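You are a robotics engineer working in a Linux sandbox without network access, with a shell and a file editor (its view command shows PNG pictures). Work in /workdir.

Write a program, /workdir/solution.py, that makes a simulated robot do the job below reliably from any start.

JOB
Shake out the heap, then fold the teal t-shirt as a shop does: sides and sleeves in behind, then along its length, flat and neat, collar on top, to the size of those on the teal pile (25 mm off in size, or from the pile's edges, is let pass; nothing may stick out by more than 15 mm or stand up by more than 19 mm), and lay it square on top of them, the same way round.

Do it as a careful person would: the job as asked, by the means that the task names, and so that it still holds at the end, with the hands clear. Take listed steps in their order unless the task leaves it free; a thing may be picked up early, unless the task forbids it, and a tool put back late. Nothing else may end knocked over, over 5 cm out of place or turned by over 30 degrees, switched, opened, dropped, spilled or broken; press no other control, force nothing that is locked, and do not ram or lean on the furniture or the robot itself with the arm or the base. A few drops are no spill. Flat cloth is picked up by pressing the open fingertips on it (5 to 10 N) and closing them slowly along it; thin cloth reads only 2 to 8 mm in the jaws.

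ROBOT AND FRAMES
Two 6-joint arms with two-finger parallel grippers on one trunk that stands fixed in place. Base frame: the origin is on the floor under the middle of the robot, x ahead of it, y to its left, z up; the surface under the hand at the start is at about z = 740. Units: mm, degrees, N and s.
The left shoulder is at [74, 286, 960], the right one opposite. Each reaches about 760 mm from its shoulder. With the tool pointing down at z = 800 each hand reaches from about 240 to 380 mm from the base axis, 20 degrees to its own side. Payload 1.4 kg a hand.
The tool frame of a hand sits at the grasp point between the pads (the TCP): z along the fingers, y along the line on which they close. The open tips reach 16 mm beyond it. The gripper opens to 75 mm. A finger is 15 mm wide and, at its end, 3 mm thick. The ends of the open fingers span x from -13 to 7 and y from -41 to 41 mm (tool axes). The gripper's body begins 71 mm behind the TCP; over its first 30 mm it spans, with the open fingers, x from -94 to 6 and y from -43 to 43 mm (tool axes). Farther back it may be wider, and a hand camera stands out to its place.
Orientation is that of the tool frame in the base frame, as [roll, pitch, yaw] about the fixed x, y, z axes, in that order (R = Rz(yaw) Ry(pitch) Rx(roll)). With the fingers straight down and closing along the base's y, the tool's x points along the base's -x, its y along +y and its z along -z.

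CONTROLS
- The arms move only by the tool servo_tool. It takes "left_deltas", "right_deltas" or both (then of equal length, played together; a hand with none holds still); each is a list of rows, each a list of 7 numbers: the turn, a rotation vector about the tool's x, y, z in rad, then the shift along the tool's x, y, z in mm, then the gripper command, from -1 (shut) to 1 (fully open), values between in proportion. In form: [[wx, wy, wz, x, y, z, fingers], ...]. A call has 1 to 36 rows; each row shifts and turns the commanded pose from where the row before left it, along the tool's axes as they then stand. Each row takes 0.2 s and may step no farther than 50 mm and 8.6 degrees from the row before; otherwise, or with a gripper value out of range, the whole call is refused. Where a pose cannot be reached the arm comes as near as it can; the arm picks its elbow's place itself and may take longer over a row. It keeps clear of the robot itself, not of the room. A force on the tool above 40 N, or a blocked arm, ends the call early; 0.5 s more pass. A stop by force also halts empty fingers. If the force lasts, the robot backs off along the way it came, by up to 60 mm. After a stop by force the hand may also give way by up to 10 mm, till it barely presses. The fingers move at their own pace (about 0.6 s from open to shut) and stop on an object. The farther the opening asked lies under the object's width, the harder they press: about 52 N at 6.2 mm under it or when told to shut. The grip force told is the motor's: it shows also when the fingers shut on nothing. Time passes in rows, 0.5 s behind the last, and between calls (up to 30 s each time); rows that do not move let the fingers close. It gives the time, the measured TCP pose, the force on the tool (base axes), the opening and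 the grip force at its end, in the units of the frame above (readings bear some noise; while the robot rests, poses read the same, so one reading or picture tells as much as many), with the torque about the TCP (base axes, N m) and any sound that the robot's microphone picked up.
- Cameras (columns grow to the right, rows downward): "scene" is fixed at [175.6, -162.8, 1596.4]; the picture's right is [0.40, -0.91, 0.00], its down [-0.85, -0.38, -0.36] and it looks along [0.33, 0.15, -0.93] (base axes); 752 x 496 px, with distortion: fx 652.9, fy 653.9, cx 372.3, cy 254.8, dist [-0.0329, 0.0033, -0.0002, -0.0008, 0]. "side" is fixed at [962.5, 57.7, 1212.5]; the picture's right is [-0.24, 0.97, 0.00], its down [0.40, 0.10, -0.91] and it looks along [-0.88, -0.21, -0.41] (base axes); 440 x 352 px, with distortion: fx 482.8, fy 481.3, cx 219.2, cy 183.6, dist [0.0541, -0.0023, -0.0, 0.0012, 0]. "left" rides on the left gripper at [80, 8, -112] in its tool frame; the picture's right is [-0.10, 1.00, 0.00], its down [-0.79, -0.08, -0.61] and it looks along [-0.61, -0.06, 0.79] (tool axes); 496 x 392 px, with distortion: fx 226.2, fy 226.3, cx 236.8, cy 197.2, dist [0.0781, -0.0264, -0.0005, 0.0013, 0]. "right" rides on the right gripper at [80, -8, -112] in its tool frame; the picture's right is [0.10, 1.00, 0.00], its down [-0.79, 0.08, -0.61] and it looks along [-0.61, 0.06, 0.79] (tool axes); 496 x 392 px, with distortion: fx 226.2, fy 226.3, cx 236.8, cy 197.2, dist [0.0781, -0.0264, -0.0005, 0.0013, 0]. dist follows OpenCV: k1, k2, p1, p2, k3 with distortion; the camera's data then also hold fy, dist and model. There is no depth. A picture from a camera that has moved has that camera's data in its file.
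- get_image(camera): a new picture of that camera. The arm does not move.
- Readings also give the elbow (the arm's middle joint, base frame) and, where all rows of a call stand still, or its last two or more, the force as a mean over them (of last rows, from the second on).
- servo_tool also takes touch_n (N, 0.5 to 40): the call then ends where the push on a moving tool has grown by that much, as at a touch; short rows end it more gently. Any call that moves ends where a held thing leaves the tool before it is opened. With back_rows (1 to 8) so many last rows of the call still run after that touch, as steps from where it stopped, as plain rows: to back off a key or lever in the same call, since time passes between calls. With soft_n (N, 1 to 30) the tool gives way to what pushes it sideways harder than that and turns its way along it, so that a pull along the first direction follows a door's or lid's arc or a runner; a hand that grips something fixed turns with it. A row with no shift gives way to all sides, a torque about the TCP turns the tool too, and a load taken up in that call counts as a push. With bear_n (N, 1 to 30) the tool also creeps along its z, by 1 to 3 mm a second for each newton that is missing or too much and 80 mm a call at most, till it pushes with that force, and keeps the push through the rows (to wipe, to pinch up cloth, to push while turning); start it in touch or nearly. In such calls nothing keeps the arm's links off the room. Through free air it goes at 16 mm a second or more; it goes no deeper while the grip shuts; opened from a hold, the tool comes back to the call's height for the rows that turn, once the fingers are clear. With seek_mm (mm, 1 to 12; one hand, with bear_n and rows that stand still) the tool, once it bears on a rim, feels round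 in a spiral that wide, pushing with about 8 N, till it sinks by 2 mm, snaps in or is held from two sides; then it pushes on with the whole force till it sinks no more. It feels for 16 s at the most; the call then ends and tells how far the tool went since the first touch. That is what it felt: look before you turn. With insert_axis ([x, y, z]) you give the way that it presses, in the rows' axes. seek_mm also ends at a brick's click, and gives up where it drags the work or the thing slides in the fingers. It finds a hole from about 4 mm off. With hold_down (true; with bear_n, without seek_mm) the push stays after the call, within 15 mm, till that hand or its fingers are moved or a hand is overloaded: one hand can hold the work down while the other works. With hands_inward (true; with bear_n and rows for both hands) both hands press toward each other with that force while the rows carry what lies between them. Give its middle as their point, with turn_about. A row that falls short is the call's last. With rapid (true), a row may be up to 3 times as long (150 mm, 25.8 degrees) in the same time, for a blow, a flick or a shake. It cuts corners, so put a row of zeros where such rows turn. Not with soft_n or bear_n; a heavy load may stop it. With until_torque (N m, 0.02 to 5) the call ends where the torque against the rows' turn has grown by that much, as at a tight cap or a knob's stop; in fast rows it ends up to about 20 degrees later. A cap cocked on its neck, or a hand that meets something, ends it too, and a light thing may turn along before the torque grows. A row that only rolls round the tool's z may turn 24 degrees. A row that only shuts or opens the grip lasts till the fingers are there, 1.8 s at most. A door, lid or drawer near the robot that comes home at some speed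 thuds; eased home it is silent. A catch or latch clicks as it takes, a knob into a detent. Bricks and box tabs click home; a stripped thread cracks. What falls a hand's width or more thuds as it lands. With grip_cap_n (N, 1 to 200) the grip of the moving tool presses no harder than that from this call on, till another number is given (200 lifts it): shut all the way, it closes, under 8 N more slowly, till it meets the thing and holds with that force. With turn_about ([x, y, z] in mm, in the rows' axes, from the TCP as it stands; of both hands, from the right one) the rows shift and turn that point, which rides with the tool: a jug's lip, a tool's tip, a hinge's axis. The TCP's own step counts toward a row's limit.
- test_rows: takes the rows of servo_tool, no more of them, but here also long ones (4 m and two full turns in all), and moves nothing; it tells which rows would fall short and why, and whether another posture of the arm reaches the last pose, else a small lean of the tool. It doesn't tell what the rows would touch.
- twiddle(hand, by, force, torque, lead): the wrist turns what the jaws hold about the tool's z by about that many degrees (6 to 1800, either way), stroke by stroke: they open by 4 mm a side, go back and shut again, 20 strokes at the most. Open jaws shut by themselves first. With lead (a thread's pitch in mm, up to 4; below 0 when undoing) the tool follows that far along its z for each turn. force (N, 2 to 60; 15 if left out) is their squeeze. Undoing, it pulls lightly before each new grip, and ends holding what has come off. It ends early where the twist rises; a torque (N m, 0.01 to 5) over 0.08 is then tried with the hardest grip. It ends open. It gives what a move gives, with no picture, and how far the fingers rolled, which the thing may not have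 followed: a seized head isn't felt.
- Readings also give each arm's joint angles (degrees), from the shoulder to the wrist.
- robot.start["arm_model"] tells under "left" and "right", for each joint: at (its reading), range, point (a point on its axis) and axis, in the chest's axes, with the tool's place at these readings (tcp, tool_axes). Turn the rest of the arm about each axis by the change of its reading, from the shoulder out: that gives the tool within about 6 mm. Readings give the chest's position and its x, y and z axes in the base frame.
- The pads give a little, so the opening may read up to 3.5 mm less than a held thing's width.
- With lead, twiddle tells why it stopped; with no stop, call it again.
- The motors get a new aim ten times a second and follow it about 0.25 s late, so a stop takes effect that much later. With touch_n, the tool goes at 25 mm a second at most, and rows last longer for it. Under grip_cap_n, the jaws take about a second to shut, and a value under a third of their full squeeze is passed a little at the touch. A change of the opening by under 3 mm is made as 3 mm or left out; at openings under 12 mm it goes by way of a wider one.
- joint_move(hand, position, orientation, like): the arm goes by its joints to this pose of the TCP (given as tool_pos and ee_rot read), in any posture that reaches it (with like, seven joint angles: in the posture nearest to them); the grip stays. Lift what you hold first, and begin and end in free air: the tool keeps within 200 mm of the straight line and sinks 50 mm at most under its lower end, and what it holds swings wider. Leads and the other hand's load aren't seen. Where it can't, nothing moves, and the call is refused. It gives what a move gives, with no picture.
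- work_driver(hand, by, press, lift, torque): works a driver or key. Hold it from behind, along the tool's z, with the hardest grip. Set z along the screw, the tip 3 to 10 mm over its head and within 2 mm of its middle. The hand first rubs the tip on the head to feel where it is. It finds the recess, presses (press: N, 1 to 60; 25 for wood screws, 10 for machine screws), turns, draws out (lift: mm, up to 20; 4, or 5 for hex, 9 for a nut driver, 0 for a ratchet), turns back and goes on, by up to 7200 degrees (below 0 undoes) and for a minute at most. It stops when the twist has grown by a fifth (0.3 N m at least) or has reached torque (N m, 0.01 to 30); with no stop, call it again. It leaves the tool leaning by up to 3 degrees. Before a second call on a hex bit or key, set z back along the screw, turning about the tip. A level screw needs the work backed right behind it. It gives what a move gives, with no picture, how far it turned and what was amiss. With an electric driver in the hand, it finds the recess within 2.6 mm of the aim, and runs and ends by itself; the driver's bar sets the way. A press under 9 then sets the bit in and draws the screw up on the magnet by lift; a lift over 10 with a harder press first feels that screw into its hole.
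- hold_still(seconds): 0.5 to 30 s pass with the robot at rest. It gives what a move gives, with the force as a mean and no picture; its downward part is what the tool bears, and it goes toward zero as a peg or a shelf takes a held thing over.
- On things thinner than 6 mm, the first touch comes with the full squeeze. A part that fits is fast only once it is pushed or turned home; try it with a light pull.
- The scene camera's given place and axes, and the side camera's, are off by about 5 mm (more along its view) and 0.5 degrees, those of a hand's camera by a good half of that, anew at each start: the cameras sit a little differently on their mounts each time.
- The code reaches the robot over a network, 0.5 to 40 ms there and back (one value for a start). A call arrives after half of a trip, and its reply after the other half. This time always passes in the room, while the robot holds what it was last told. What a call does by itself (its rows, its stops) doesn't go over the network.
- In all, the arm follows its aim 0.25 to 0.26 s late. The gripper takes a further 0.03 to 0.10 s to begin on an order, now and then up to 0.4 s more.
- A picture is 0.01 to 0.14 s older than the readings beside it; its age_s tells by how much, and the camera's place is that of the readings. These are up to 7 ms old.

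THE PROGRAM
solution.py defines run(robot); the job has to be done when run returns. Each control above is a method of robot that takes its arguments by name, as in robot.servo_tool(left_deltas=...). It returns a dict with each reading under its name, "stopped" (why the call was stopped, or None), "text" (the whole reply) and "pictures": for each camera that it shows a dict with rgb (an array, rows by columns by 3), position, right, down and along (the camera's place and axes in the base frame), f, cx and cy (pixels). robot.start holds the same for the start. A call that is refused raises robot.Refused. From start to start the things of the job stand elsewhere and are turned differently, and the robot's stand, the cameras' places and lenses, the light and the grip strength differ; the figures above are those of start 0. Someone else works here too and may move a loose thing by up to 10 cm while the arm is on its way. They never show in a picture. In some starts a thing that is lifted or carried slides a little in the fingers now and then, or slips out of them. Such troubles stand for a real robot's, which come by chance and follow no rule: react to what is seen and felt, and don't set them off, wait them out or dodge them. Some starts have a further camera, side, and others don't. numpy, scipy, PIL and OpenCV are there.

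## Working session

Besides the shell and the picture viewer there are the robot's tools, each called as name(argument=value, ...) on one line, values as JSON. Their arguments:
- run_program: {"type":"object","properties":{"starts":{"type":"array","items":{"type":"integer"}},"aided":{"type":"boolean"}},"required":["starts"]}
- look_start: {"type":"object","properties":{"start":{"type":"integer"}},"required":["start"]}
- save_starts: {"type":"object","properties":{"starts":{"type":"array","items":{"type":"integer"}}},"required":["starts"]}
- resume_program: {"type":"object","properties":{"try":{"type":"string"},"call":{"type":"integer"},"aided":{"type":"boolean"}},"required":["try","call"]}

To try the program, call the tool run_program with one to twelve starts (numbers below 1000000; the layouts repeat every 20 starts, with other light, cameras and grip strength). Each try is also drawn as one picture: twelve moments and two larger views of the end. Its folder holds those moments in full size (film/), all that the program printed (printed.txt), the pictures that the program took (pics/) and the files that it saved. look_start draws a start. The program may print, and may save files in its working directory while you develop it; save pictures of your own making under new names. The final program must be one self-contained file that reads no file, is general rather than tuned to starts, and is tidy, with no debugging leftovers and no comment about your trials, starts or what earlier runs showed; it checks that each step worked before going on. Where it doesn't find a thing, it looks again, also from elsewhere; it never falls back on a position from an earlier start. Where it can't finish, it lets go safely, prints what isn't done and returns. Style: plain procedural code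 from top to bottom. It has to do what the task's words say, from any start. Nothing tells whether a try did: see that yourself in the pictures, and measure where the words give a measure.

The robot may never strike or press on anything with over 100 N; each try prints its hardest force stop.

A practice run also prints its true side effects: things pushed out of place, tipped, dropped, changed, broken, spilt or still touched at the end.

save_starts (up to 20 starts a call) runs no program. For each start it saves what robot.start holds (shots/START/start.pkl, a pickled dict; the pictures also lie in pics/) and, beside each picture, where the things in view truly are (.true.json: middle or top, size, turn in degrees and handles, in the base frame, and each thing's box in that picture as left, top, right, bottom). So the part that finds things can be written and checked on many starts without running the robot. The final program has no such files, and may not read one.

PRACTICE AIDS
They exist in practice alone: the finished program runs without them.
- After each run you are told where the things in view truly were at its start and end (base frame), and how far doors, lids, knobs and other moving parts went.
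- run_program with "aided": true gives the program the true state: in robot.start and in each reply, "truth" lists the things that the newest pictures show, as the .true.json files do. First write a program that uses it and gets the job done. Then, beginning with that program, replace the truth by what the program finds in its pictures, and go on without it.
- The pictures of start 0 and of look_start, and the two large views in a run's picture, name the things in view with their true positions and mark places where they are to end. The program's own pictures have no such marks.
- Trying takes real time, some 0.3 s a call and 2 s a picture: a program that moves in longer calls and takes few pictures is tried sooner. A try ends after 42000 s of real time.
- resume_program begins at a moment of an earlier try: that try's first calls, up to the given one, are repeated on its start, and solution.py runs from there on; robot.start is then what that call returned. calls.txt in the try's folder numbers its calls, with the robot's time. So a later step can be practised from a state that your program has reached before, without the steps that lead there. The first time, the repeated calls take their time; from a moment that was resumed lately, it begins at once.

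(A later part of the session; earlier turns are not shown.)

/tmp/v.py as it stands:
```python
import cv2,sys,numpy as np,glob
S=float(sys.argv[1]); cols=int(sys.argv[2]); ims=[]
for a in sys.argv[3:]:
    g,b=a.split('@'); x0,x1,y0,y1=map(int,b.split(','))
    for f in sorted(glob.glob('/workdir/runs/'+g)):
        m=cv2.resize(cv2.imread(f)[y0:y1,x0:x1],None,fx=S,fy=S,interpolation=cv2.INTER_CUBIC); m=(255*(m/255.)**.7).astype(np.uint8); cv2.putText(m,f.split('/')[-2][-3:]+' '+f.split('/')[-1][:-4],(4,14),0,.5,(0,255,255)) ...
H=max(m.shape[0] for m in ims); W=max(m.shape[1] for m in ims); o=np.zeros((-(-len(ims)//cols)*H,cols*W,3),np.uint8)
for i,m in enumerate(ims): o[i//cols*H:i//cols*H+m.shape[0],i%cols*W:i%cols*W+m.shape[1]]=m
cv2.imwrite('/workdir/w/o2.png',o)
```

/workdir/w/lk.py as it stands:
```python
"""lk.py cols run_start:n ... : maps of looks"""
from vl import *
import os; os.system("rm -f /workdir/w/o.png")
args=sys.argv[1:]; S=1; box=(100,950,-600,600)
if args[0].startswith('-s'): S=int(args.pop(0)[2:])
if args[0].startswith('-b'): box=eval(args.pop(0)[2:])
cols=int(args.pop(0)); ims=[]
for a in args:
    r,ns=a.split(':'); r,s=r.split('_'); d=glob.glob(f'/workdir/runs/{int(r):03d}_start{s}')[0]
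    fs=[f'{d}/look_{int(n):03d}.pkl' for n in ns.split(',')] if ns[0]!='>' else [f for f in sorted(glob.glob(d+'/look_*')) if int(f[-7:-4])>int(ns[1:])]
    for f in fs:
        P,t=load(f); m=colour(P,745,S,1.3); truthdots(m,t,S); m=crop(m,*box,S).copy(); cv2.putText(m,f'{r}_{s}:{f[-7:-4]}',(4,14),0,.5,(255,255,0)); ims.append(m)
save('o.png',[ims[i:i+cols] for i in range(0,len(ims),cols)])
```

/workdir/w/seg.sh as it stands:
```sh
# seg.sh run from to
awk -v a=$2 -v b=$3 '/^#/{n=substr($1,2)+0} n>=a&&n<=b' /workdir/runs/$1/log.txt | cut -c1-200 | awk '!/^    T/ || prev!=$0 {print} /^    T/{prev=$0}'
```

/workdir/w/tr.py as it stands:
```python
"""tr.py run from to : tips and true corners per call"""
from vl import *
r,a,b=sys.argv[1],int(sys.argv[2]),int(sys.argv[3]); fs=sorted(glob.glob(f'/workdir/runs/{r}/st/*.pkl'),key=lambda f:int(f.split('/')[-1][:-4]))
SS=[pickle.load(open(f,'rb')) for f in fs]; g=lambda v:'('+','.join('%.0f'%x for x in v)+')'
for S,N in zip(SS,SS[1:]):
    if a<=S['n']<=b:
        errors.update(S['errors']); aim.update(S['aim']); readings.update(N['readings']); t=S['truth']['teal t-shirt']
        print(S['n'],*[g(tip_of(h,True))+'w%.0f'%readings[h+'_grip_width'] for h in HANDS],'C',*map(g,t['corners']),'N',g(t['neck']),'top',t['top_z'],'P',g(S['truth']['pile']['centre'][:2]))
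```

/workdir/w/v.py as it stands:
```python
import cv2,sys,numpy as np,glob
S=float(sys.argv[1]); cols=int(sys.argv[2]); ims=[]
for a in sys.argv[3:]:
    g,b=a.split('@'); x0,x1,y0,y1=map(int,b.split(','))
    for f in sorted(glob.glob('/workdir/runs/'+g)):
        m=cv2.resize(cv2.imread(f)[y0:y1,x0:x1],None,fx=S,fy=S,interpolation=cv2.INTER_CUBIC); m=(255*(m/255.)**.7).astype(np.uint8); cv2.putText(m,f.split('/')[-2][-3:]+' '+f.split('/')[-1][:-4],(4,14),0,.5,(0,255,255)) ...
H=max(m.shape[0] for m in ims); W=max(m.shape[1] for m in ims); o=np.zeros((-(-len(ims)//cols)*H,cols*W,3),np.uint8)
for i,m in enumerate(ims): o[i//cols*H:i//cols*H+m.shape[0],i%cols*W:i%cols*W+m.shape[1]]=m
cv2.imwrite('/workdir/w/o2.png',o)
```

View /workdir/w/o3.png

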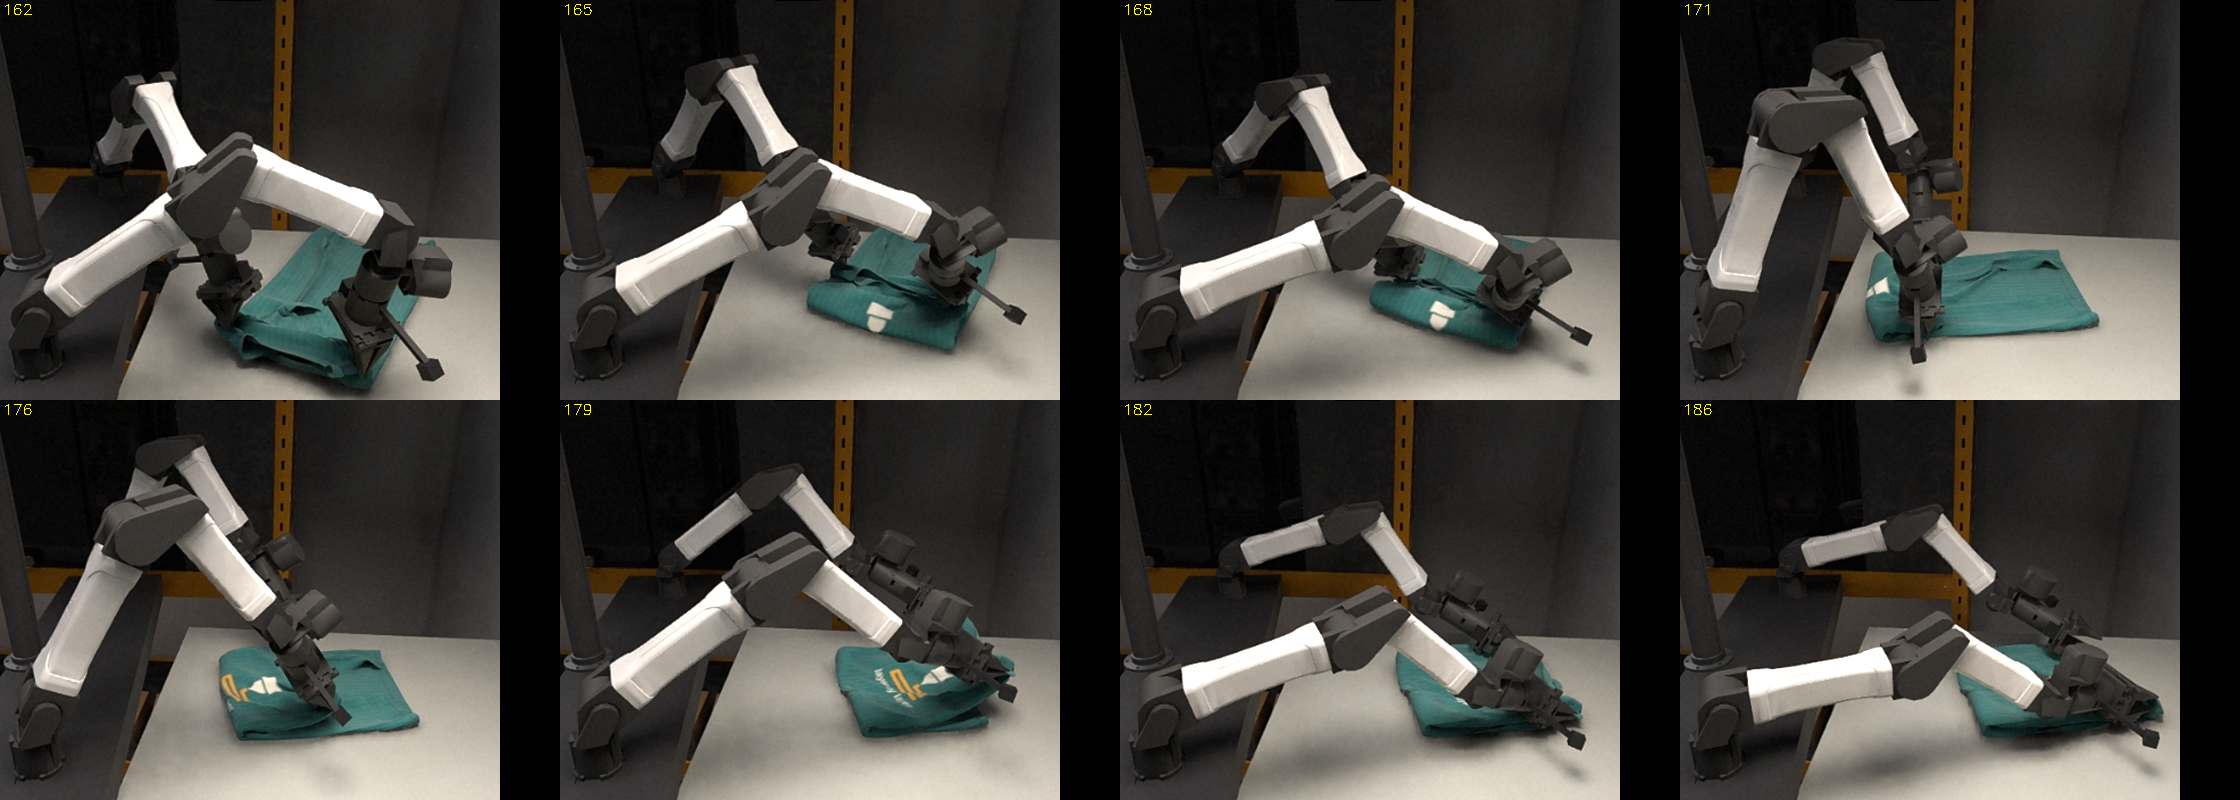

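View /workdir/w/o2.png

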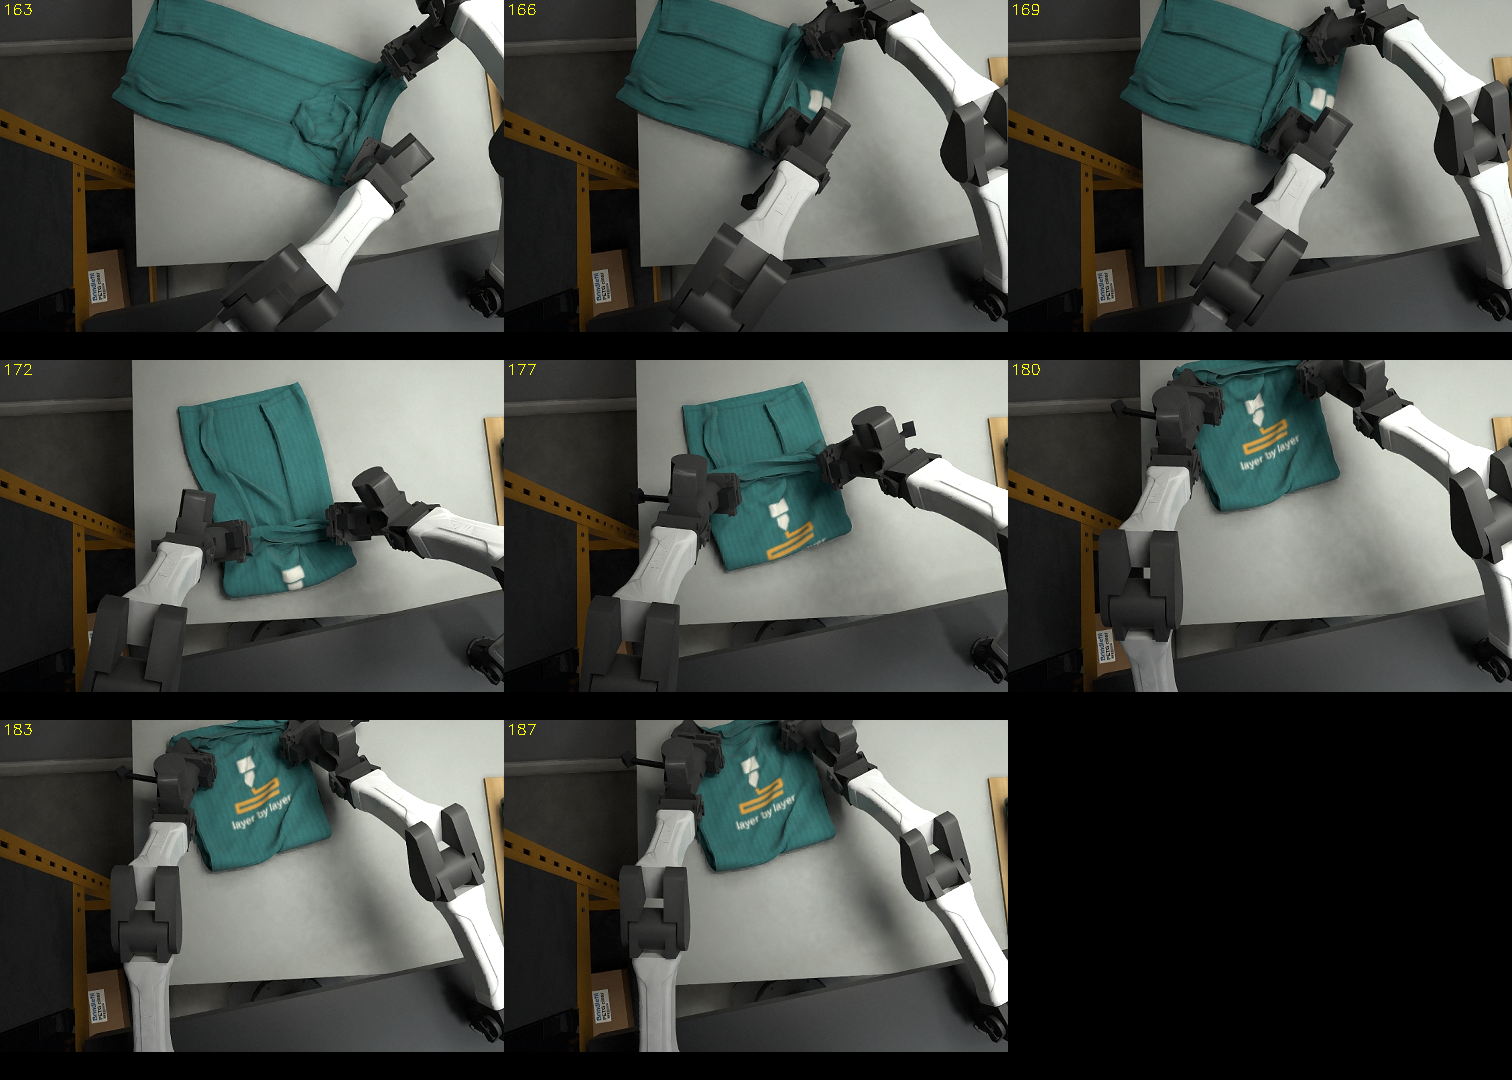

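```bash
cd /workdir; sh w/seg.sh 083_start165 156 161 | grep -v '^    T'; echo; sh w/seg.sh 083_start177 158 192 | grep -v '^    T'; cd w; python3 tr.py 083_start177 157 192
```

```text
#156 3r 218.2s 8R  |l 265,-212,902 e4,4,72 F-3,6,-2 w44.9 |r 493,-324,891 e1,-1,69 F-5,1,-1 w44.9
   !! left hand out of reach, approached as far as the arm can: row 7 (row 7: the arm would meet the other arm; short by 8.0 mm and 0.0 degrees)
#157 1r 218.9s 1R  |l 264,-216,843 e3,-0,12 F1,-3,0 w44.9 |r 496,-325,833 e4,-2,12 F2,0,1 w44.9
#158 5r 219.8s 2  |l 265,-218,786 e3,-2,9 F0,-2,0 w44.9 |r 497,-324,781 e6,-2,12 F-0,-0,1 w44.9
#159 13r 220.9s 3  |l 263,-219,775 e7,-12,35 F-1,-2,10 w44.9 |r 494,-324,756 e12,-3,18 F1,0,8 w44.7
#160 23r 222.6s 1  |l 268,-223,776 e12,-16,36 F-1,2,8 w2.2 |r 502,-322,758 e20,-1,20 F1,0,6 w3.9
#161 22r 224.4s 6  |l 310,-157,813 e1,-3,-2 F2,-4,-1 w2.2 |r 539,-273,810 e-1,-2,7 F4,-0,0 w3.8

#158 3r 219.7s 8R  |l 278,-112,836 e0,-4,11 F1,-1,1 w45.2 |r 464,-274,830 e3,-3,9 F0,-0,0 w45.2
#159 7r 220.6s 2  |l 276,-108,781 e-2,1,8 F-2,3,1 w45.2 |r 464,-274,780 e4,-2,10 F-0,-0,1 w45.2
#160 17r 221.8s 3  |l 281,-114,763 e5,-11,24 F-0,-1,9 w45.2 |r 462,-273,759 e10,-3,19 F2,-2,9 w45.2
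#161 25r 223.3s 1  |l 286,-116,764 e10,-13,24 F0,-0,7 w1.6 |r 471,-270,760 e19,1,20 F1,-0,7 w2.2
#162 19r 224.9s 5  |l 331,-67,808 e2,-5,1 F1,-3,-1 w1.6 |r 518,-222,810 e-0,-0,7 F-5,0,-0 w2.2
#165 32r 227.6s 10  |l 474,100,816 e-0,-5,8 F-3,2,1 w1.6 |r 668,-51,810 e-2,-5,3 F-1,0,-0 w2.2
#168 18r 228.8s 3  |l 480,102,767 e6,-3,18 F-2,1,4 w1.6 |r 673,-45,768 e4,1,19 F-7,-2,2 w2.2
#171 67r 233.8s 21  |l 364,140,765 e7,-13,15 F-3,-0,4 w1.4 |r 361,-86,766 e23,6,16 F3,-1,5 w2.2
#174 12r 234.9s 2  |l 366,140,771 e1,-0,5 F-1,1,-1 w1.4 |r 363,-87,771 e2,-1,5 F-1,0,1 w2.2
PEEK 175
follow [682.6  39.1 -90. ] [685.   37.  -90.5] 0.9552238805970149
stroke {'left': -109.77781380870515, 'right': 130.13005111528116} -320.0 [625.6 111.1 -37.6] [685.   37.  -90.4] 68.0
#176 31r 237.2s 8  |l 505,154,822 e-5,0,4 F-2,1,1 w1.4 |r 501,-95,823 e-5,-1,4 F-1,-1,1 w2.2
#179 33r 239.7s 9  |l 707,148,879 e-3,-6,7 F-5,0,1 w1.4 |r 700,-96,880 e-3,3,6 F-5,-2,1 w2.2
#182 19r 241.2s 4  |l 737,150,785 e-3,-3,5 F-6,0,3 w1.4 |r 730,-100,786 e-3,-1,5 F-4,-1,3 w2.2
#185 15r 242.2s 1  |l 738,151,787 e-1,-3,8 F-4,0,1 w26.5 |r 730,-100,787 e-2,-1,6 F-3,-1,1 w26.1
#186 16r 243.4s 3  |l 794,134,802 e0,-2,11 F-10,1,4 w26.5 |r 786,-83,804 e0,-0,13 F-8,-2,3 w26.1
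#189 24r 245.3s 1  |l 795,136,803 e2,-0,12 F1,-0,-0 w41.6 |r 786,-83,806 e1,-0,14 F-4,-1,2 w41.0
#190 22r 246.8s 5  |l 794,138,937 e-0,2,-14 F8,-2,-1 w41.6 |r 787,-83,936 e-1,-1,-16 F-1,1,-2 w41.0
#191 33r 249.6s 11R  |l 336,258,1117 e2,-4,6 F1,-0,2 w41.6 |r 337,-297,1116 e0,3,5 F0,0,3 w41.0
MARK fold_length 191 16:11:03
    board [400.0, -597.0, 744.0] -1.0 [ 398.1 -597.    -1.3]
#192 12r 251.9s 9R  |l 469,167,1040 e-2,-2,7 F-3,0,-1 w0.0 |r 351,-116,1105 e-1,-1,5 F0,-0,-1 w0.0
157 (341,259,1101)w0 (342,-303,1099)w0 C (651,369,735) (276,-95,757) (495,-279,762) (866,230,750) N (358,-210,742) top 785.0 P (392,-591)
158 (283,-112,821)w45 (462,-274,818)w45 C (651,369,735) (276,-95,757) (495,-279,762) (866,230,750) N (358,-210,742) top 785.0 P (392,-591)
159 (281,-107,766)w45 (463,-274,768)w45 C (651,369,735) (272,-95,751) (473,-282,752) (866,230,750) N (358,-210,742) top 776.0 P (392,-591)
160 (286,-115,748)w45 (462,-272,746)w45 C (651,369,735) (276,-100,750) (474,-284,742) (866,230,750) N (358,-211,742) top 777.0 P (392,-591)
161 (291,-117,749)w2 (472,-269,747)w2 C (653,369,734) (280,-128,744) (491,-287,750) (866,229,750) N (374,-213,744) top 779.0 P (392,-591)
162 (337,-69,793)w2 (516,-221,799)w2 C (653,369,734) (307,-47,754) (527,-248,767) (866,229,750) N (420,-168,800) top 823.0 P (392,-591)
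165 (484,102,802)w2 (671,-45,797)w2 C (653,369,734) (373,32,776) (597,-164,751) (867,229,750) N (574,9,800) top 826.0 P (392,-591)
168 (490,104,754)w2 (678,-39,755)w2 C (653,369,734) (378,37,765) (605,-161,756) (867,229,750) N (584,21,767) top 787.0 P (392,-591)
171 (364,135,750)w1 (364,-84,751)w2 C (677,175,742) (240,175,761) (231,-125,755) (695,-84,751) N (353,15,771) top 792.0 P (392,-591)
174 (365,135,756)w1 (364,-86,757)w2 C (677,175,742) (238,174,773) (230,-124,754) (695,-84,751) N (353,16,771) top 793.0 P (392,-591)
176 (510,148,806)w1 (509,-93,806)w2 C (678,175,742) (314,170,760) (312,-117,745) (695,-85,749) N (497,21,809) top 831.0 P (392,-591)
179 (721,141,867)w1 (719,-90,866)w2 C (726,149,864) (432,177,756) (427,-100,757) (721,-105,862) N (694,18,843) top 870.0 P (392,-591)
182 (751,143,772)w1 (749,-94,772)w2 C (756,152,769) (434,178,757) (428,-100,758) (755,-115,759) N (734,17,771) top 787.0 P (392,-591)
185 (752,143,775)w26 (750,-95,773)w26 C (754,153,760) (433,178,756) (428,-100,758) (759,-116,749) N (740,22,756) top 784.0 P (392,-591)
186 (809,126,791)w26 (808,-76,793)w26 C (491,211,757) (439,-62,760) (764,-132,749) (813,139,775) N (775,11,758) top 794.0 P (392,-591)
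189 (810,128,793)w42 (808,-76,794)w41 C (491,211,757) (439,-62,759) (764,-132,748) (811,139,769) N (775,10,757) top 789.0 P (392,-591)
190 (342,257,1102)w42 (342,-296,1099)w41 C (509,217,747) (452,-56,753) (770,-116,750) (808,141,902) N (781,24,834) top 907.0 P (392,-591)
191 (342,257,1102)w42 (342,-296,1099)w41 C (641,282,814) (570,-52,757) (734,-102,742) (814,148,742) N (659,155,814) top 855.0 P (392,-591)
192 (471,156,1026)w0 (360,-130,1089)w0 C (641,282,813) (570,-52,757) (734,-102,742) (814,148,742) N (659,155,814) top 855.0 P (392,-591)
```

```bash
cd /workdir; sh w/seg.sh 080_start156 154 186 | grep -v '^    T'; cd w; python3 tr.py 080_start156 154 186; cat tr.py; python3 - <<'E'
import json,glob
f=sorted(glob.glob('/workdir/shots/0/pics/*scene*.true.json'))[0]
print(open(f).read()[:3000])
E
```

```text
#154 2r 218.8s 8R  |l 336,261,1113 e1,-1,2 F1,-1,2 w0.0 |r 336,-301,1111 e-1,-1,0 F1,-1,2 w0.0
LOOK 154
end [734.8 309.4 -34. ] 0.7176470588235294
end [743.7 296.8 -31.2] 0.9736842105263158
lane 119.5 {'left': -634.0, 'right': -642.0} [767.6 285.7 -37.8] [749.3 292.8 -34.6] 279.5
#155 3r 221.3s 8R  |l 282,-143,835 e-1,-2,7 F1,-3,1 w44.8 |r 478,-291,835 e1,-3,6 F0,-1,1 w45.4
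#156 4r 222.2s 2  |l 284,-143,784 e1,-2,7 F-0,0,2 w44.8 |r 479,-291,783 e3,-3,7 F1,-0,2 w45.4
#157 12r 223.4s 3  |l 288,-150,767 e9,-16,25 F-1,-1,9 w44.8 |r 479,-289,761 e9,-3,16 F1,-1,8 w45.2
#158 61r 228.9s 1  |l 292,-149,767 e13,-16,25 F-0,1,5 w2.0 |r 487,-287,763 e18,-1,17 F-0,0,6 w4.3
#159 21r 230.6s 5  |l 332,-102,808 e1,-3,-2 F2,-4,-1 w2.0 |r 527,-238,814 e-2,-2,4 F-2,-0,0 w4.0
#162 48r 233.8s 10  |l 467,80,816 e-1,-3,4 F-2,1,1 w2.0 |r 667,-52,825 e0,-6,6 F-4,-2,0 w2.5
#165 20r 235.1s 3  |l 474,80,772 e7,-3,18 F-3,3,5 w2.0 |r 674,-45,786 e8,1,24 F-8,-2,4 w2.5
#168 83r 240.0s 21  |l 364,128,766 e8,-13,13 F-2,-1,5 w2.0 |r 357,-88,774 e23,7,15 F3,-2,5 w2.3
#171 14r 241.0s 2  |l 365,126,771 e0,-1,6 F-2,1,1 w2.0 |r 360,-90,778 e2,-2,4 F-2,-0,1 w2.3
PEEK 172
follow [681.   33.7 -90. ] [683.5  39.5 -86.8] 0.9710144927536232
stroke {'left': -107.57157590809808, 'right': 130.42944141425758} -320.0 [620.9 106.5 -34.6] [683.5  39.5 -89. ] 68.0
#173 32r 243.3s 8  |l 497,148,823 e-6,0,-0 F-2,1,0 w2.0 |r 499,-90,835 e-4,0,2 F-0,-1,0 w2.5
#176 34r 245.9s 9  |l 699,149,883 e-2,-4,4 F-3,-0,1 w2.0 |r 693,-89,898 e-4,3,5 F-0,-1,-1 w2.3
#179 18r 247.3s 4  |l 728,151,789 e-3,-3,5 F-5,0,2 w2.0 |r 724,-91,804 e-1,-0,6 F-5,-1,2 w2.3
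#182 14r 248.3s 1  |l 731,151,794 e0,-3,10 F-4,-0,1 w40.9 |r 727,-90,811 e1,1,13 F-3,-0,3 w41.4
#183 21r 250.0s 5  |l 738,152,967 e1,0,6 F-8,1,-2 w40.9 |r 734,-91,959 e-0,-3,-13 F-3,-2,-1 w41.4
#184 5r 252.3s 9R  |l 337,260,1115 e3,-1,4 F2,0,2 w40.9 |r 338,-301,1112 e1,-1,1 F2,0,1 w41.4
MARK fold_length 184 14:03:49
    board [400.0, -608.0, 744.0] -3.0 [ 397.1 -606.2   -3.6]
#185 2r 254.6s 9R  |l 469,167,1037 e-2,-2,4 F-2,-1,0 w0.0 |r 348,-117,1102 e-3,-2,3 F1,-0,0 w0.0
154 (340,262,1093)w0 (340,-301,1086)w0 C (626,369,742) (271,-138,742) (488,-296,753) (860,231,743) N (378,-240,742) top 777.0 P (392,-603)
155 (289,-136,816)w45 (475,-291,816)w45 C (626,369,742) (271,-138,742) (488,-296,753) (860,231,743) N (378,-240,742) top 777.0 P (392,-603)
156 (291,-136,765)w45 (477,-291,765)w45 C (626,369,742) (271,-138,742) (488,-298,751) (860,231,743) N (378,-240,742) top 777.0 P (392,-603)
157 (296,-144,748)w45 (477,-289,742)w45 C (626,369,742) (276,-145,743) (509,-294,740) (860,231,743) N (379,-243,742) top 776.0 P (392,-603)
158 (300,-144,748)w2 (486,-286,743)w4 C (628,371,742) (283,-142,742) (502,-298,740) (860,229,743) N (392,-248,745) top 777.0 P (392,-603)
159 (339,-96,790)w2 (524,-240,796)w4 C (628,371,742) (315,-104,776) (529,-257,784) (860,229,743) N (431,-211,785) top 815.0 P (392,-603)
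162 (478,87,798)w2 (675,-51,800)w2 C (628,371,742) (381,15,766) (600,-152,773) (860,229,743) N (579,-11,808) top 827.0 P (392,-603)
165 (487,87,754)w2 (684,-43,760)w2 C (628,371,742) (385,19,771) (598,-148,762) (860,229,743) N (588,-4,781) top 795.0 P (392,-603)
168 (365,125,748)w2 (364,-92,748)w2 C (668,180,742) (240,146,767) (245,-122,761) (701,-92,744) N (342,-13,775) top 795.0 P (392,-603)
171 (365,124,754)w2 (365,-94,753)w2 C (668,180,742) (239,148,767) (243,-120,761) (701,-92,744) N (341,-12,773) top 795.0 P (392,-603)
173 (505,145,802)w2 (511,-94,804)w2 C (671,178,742) (323,151,755) (312,-126,761) (701,-92,742) N (477,-2,800) top 812.0 P (392,-603)
176 (717,143,864)w2 (720,-88,865)w2 C (458,176,760) (445,-101,772) (736,-106,742) (739,167,742) N (685,0,833) top 867.0 P (392,-603)
179 (746,146,769)w2 (752,-90,771)w2 C (461,177,760) (445,-101,772) (757,-103,771) (759,155,759) N (713,-2,774) top 789.0 P (392,-603)
182 (750,145,775)w41 (756,-89,778)w41 C (461,177,760) (445,-101,772) (753,-103,766) (755,160,749) N (716,0,770) top 786.0 P (392,-603)
183 (341,262,1095)w41 (341,-300,1087)w41 C (460,177,760) (445,-101,771) (754,-109,764) (761,159,760) N (730,3,753) top 784.0 P (392,-603)
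184 (341,262,1095)w41 (341,-300,1087)w41 C (460,177,760) (445,-101,771) (754,-109,764) (761,159,760) N (730,3,753) top 784.0 P (392,-603)
185 (472,159,1024)w0 (366,-138,1079)w0 C (460,177,760) (445,-101,771) (754,-109,764) (761,159,760) N (730,3,753) top 784.0 P (392,-603)
"""tr.py run from to : tips and true corners per call"""
from vl import *
r,a,b=sys.argv[1],int(sys.argv[2]),int(sys.argv[3]); fs=sorted(glob.glob(f'/workdir/runs/{r}/st/*.pkl'),key=lambda f:int(f.split('/')[-1][:-4]))
SS=[pickle.load(open(f,'rb')) for f in fs]; g=lambda v:'('+','.join('%.0f'%x for x in v)+')'
for S,N in zip(SS,SS[1:]):
    if a<=S['n']<=b:
        errors.update(S['errors']); aim.update(S['aim']); readings.update(N['readings']); t=S['truth']['teal t-shirt']
        print(S['n'],*[g(tip_of(h,True))+'w%.0f'%readings[h+'_grip_width'] for h in HANDS],'C',*map(g,t['corners']),'N',g(t['neck']),'top',t['top_z'],'P',g(S['truth']['pile']['centre'][:2]))
{"time_s": 0.0, "things": [{"name": "teal t-shirt", "centre": [497.0, -159.0, 784.0], "corners": [[594.0, -72.0, 750.0], [440.0, -79.0, 801.0], [406.0, -229.0, 743.0], [621.0, -259.0, 747.0]], "top_z": 884.0, "own_corners": [[482.0, -252.0, 744.0], [482.0, -144.0, 742.0], [599.0, -268.0, 752.0], [422.0, -211.0, 741.0]], "lies_open": 0.12, "neck": [556.0, -61.0, 745.0], "box": [391, 196, 528, 361]}, {"name": "folded teal t-shirt", "centre": [355.0, -511.0, 777.0], "size": [286.0, 372.0, 20.0], "yaw": -103.0, "tilt": 0, "foot_top_z": [768.0, 787.0], "box": [652, 331, 759, 511]}, {"name": "folded teal t-shirt", "centre": [360.0, -518.0, 758.0], "size": [286.0, 372.0, 20.0], "yaw": -105.0, "tilt": 0, "foot_top_z": [748.0, 768.0], "box": [667, 332, 716, 351]}, {"name": "shirt board", "centre": [362.0, -517.0, 744.0], "size": [320.0, 390.0, 8.0], "yaw":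 -104.0, "tilt": 0, "foot_top_z": [740.0, 748.0], "box": [510, 301, 759, 512]}]}
```

```bash
cd /workdir/w; python3 tr.py 083_start165 198 345 | awk 'NR%2==1' | cut -c1-170; grep JUDGE ../runs/0[78]*/log.txt | cut -c1-330
```

```text
198 (338,263,1089)w0 (345,-301,1109)w0 C (759,176,755) (442,149,758) (469,-119,746) (810,-93,762) N (737,38,763) top 791.0 P (312,-618)
200 (468,178,786)w45 (503,-134,787)w46 C (759,176,755) (442,149,758) (469,-119,746) (810,-93,762) N (737,38,763) top 791.0 P (312,-618)
202 (476,158,762)w45 (500,-104,765)w46 C (759,176,755) (442,149,758) (469,-116,746) (810,-93,762) N (737,38,763) top 791.0 P (312,-618)
208 (480,125,763)w5 (502,-76,768)w6 C (757,177,755) (448,127,773) (473,-104,779) (810,-93,762) N (738,38,763) top 791.0 P (312,-618)
212 (644,155,756)w5 (671,-72,766)w6 C (904,195,755) (605,152,763) (641,-98,775) (966,-72,763) N (889,56,763) top 792.0 P (312,-618)
216 (645,155,756)w5 (667,-142,798)w30 C (904,193,755) (606,152,763) (634,-116,764) (966,-72,762) N (889,55,763) top 791.0 P (312,-618)
220 (645,155,756)w5 (677,-56,761)w0 C (904,193,755) (606,152,763) (638,-115,759) (967,-72,762) N (889,55,763) top 791.0 P (312,-618)
224 (628,224,799)w30 (677,-56,761)w0 C (904,193,755) (595,149,758) (638,-115,759) (966,-72,762) N (889,55,763) top 791.0 P (312,-618)
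230 (338,263,1087)w30 (344,-295,1108)w0 C (904,193,755) (594,149,758) (635,-117,760) (966,-72,762) N (889,55,763) top 791.0 P (312,-618)
234 (476,160,1026)w0 (357,-114,1100)w0 C (904,193,755) (594,149,758) (635,-117,760) (966,-72,762) N (889,55,763) top 791.0 P (312,-618)
240 (338,263,1089)w0 (346,-300,1109)w0 C (904,193,755) (594,149,758) (635,-117,760) (966,-72,762) N (889,55,763) top 791.0 P (312,-618)
242 (338,263,1089)w0 (293,-805,770)w0 C (904,193,755) (594,149,758) (635,-117,760) (966,-72,762) N (889,55,763) top 791.0 P (312,-618)
244 (338,263,1089)w0 (331,-545,929)w0 C (904,193,755) (594,149,758) (635,-117,760) (966,-72,762) N (889,55,763) top 791.0 P (353,-376)
246 (475,160,1026)w0 (356,-116,1098)w0 C (904,193,755) (594,149,758) (635,-117,760) (966,-72,762) N (889,55,763) top 791.0 P (353,-376)
252 (338,262,1089)w0 (345,-299,1109)w0 C (904,193,755) (594,149,758) (635,-117,760) (966,-72,762) N (889,55,763) top 791.0 P (353,-376)
254 (338,262,1089)w0 (341,-564,770)w0 C (904,193,755) (594,149,758) (635,-117,760) (966,-72,762) N (889,55,763) top 791.0 P (353,-376)
256 (338,262,1089)w0 (376,-303,930)w0 C (904,193,755) (594,149,758) (635,-117,760) (966,-72,762) N (889,55,763) top 791.0 P (377,-134)
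258 (476,158,1025)w0 (357,-115,1101)w0 C (904,193,755) (594,149,758) (635,-117,760) (966,-72,762) N (889,55,763) top 791.0 P (377,-134)
264 (337,263,1090)w0 (345,-302,1108)w0 C (904,193,755) (594,149,758) (635,-117,760) (966,-72,762) N (889,55,763) top 791.0 P (377,-134)
266 (337,263,1090)w0 (378,-323,768)w0 C (904,193,755) (594,149,758) (635,-117,760) (966,-72,762) N (889,55,763) top 791.0 P (377,-134)
268 (337,263,1090)w0 (402,-158,930)w0 C (904,193,755) (595,150,760) (635,-117,760) (966,-72,762) N (889,55,763) top 791.0 P (387,13)
270 (477,158,1026)w0 (356,-118,1100)w0 C (904,193,755) (595,150,760) (635,-117,760) (966,-72,762) N (889,55,763) top 791.0 P (387,13)
276 (337,263,1090)w0 (345,-301,1108)w0 C (904,193,755) (595,150,760) (635,-117,760) (966,-72,762) N (889,55,763) top 791.0 P (387,13)
280 (392,110,1181)w0 (442,-531,1090)w0 C (904,193,755) (595,150,760) (635,-117,760) (966,-72,762) N (889,55,763) top 791.0 P (387,13)
284 (610,169,838)w45 (672,-135,847)w45 C (904,193,755) (595,150,760) (635,-117,760) (966,-72,762) N (889,55,763) top 791.0 P (387,13)
286 (609,167,763)w45 (670,-135,766)w45 C (904,193,755) (595,150,760) (635,-117,760) (966,-72,762) N (889,55,763) top 791.0 P (387,13)
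290 (626,119,772)w45 (664,-80,778)w45 C (904,193,755) (598,132,768) (636,-111,762) (967,-72,762) N (889,55,763) top 791.0 P (387,13)
294 (610,131,826)w6 (655,-98,826)w5 C (880,184,755) (579,134,829) (628,-119,832) (944,-82,762) N (866,46,763) top 836.0 P (387,13)
300 (359,132,822)w6 (351,-106,827)w4 C (645,123,751) (333,142,831) (325,-125,841) (641,-153,757) N (645,-11,742) top 842.0 P (387,13)
306 (256,135,827)w6 (248,-94,832)w4 C (557,142,793) (234,142,841) (219,-106,837) (563,-155,799) N (591,3,767) top 856.0 P (387,13)
312 (254,134,815)w6 (244,-94,819)w31 C (556,142,793) (232,140,830) (214,-119,826) (561,-156,800) N (591,3,770) top 836.0 P (387,13)
316 (254,134,815)w6 (225,-164,862)w0 C (555,143,793) (232,140,830) (210,-125,814) (561,-156,800) N (591,3,770) top 836.0 P (387,13)
320 (249,137,813)w30 (248,-76,806)w0 C (555,143,793) (229,147,822) (210,-121,818) (561,-156,798) N (591,3,770) top 834.0 P (387,13)
324 (240,206,859)w30 (243,-80,860)w0 C (555,143,793) (226,156,808) (208,-124,815) (561,-156,799) N (591,3,770) top 825.0 P (387,13)
330 (339,263,1094)w30 (349,-299,1112)w0 C (555,143,793) (226,156,808) (208,-124,815) (561,-156,799) N (591,3,770) top 825.0 P (387,13)
333 (454,-64,936)w0 (349,-299,1112)w0 C (555,143,793) (226,156,808) (208,-124,815) (561,-156,799) N (591,3,770) top 825.0 P (387,13)
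337 (565,80,936)w0 (349,-299,1112)w0 C (555,143,793) (226,156,808) (208,-124,815) (561,-156,799) N (591,3,770) top 825.0 P (387,13)
341 (345,82,939)w0 (349,-299,1112)w0 C (555,143,793) (226,156,808) (208,-124,815) (561,-156,799) N (591,3,770) top 825.0 P (387,13)
344 (336,263,1093)w0 (349,-299,1112)w0 C (555,143,793) (226,156,808) (208,-124,815) (561,-156,799) N (591,3,770) top 825.0 P (387,13)
../runs/080_start156/log.txt:JUDGE corners [[-147, 138, 24], [-149, -141, 15], [166, -126, 9], [168, 149, 8]] neck [195, -11, -10] middle [6, 4, 12] top 36.0 own [[122, 56, 8], [116, -65, 6], [79, 53, 13], [59, 11, 5]] pile in board [-29.7   4.2] 1.4091557832700499
../runs/083_start165/log.txt:JUDGE corners [[161, 139, 6], [-168, 134, 21], [-172, -146, 28], [183, -160, 12]] neck [204, 1, -17] middle [-5, -4, 11] top 38.0 own [[99, 60, 13], [51, -61, 5], [123, -50, 7], [11, 30, 7]] pile in board [-6.8  4. ] 1.4855683598608795
```

```bash
cd /workdir/w; ls ../runs/080_start156/look_* | sed 's/.*look_//' | tr '\n' ' '; cd ..; python3 w/lk.py -s3 -b330,1000,-220,260 3 '83_165:198,240' '80_156:191,233' 2>&1 | tail -3
```

```text
009.pkl 034.pkl 041.pkl 054.pkl 076.pkl 100.pkl 122.pkl 139.pkl 154.pkl 172.pkl 191.pkl 233.pkl 245.pkl 257.pkl 269.pkl 276.pkl 327.pkl 
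```

View /workdir/w/o.png

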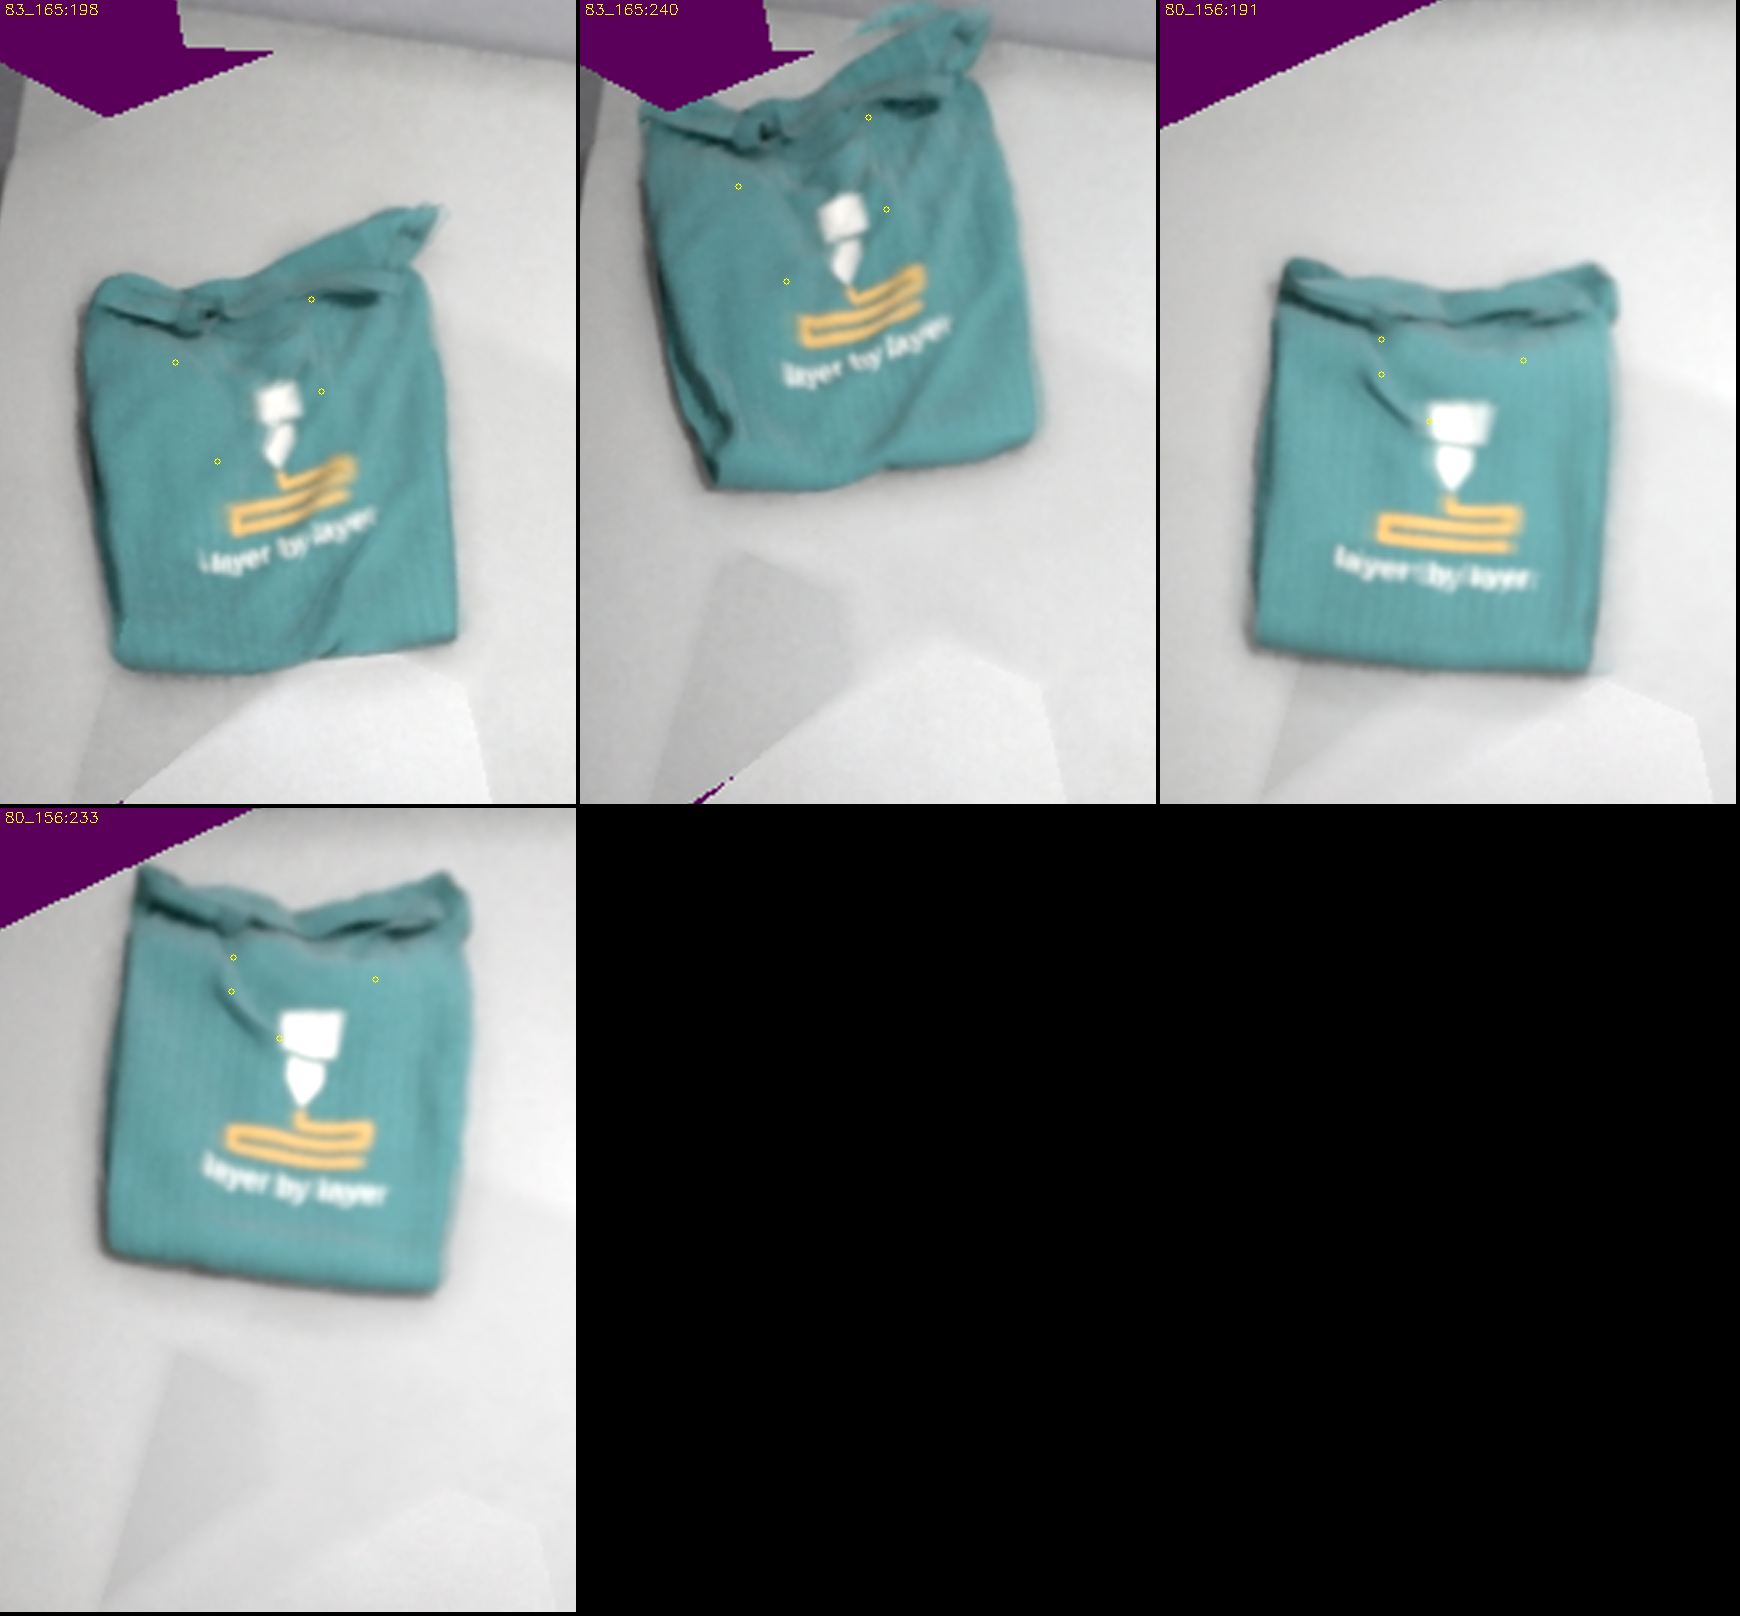

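```bash
cd /workdir; python3 w/v.py 3 2 '083_start165/snap_29[158]_side.png@200,500,190,400' '083_start165/snap_30[147]_side.png@200,500,190,400'
```

```text
(no output)
```

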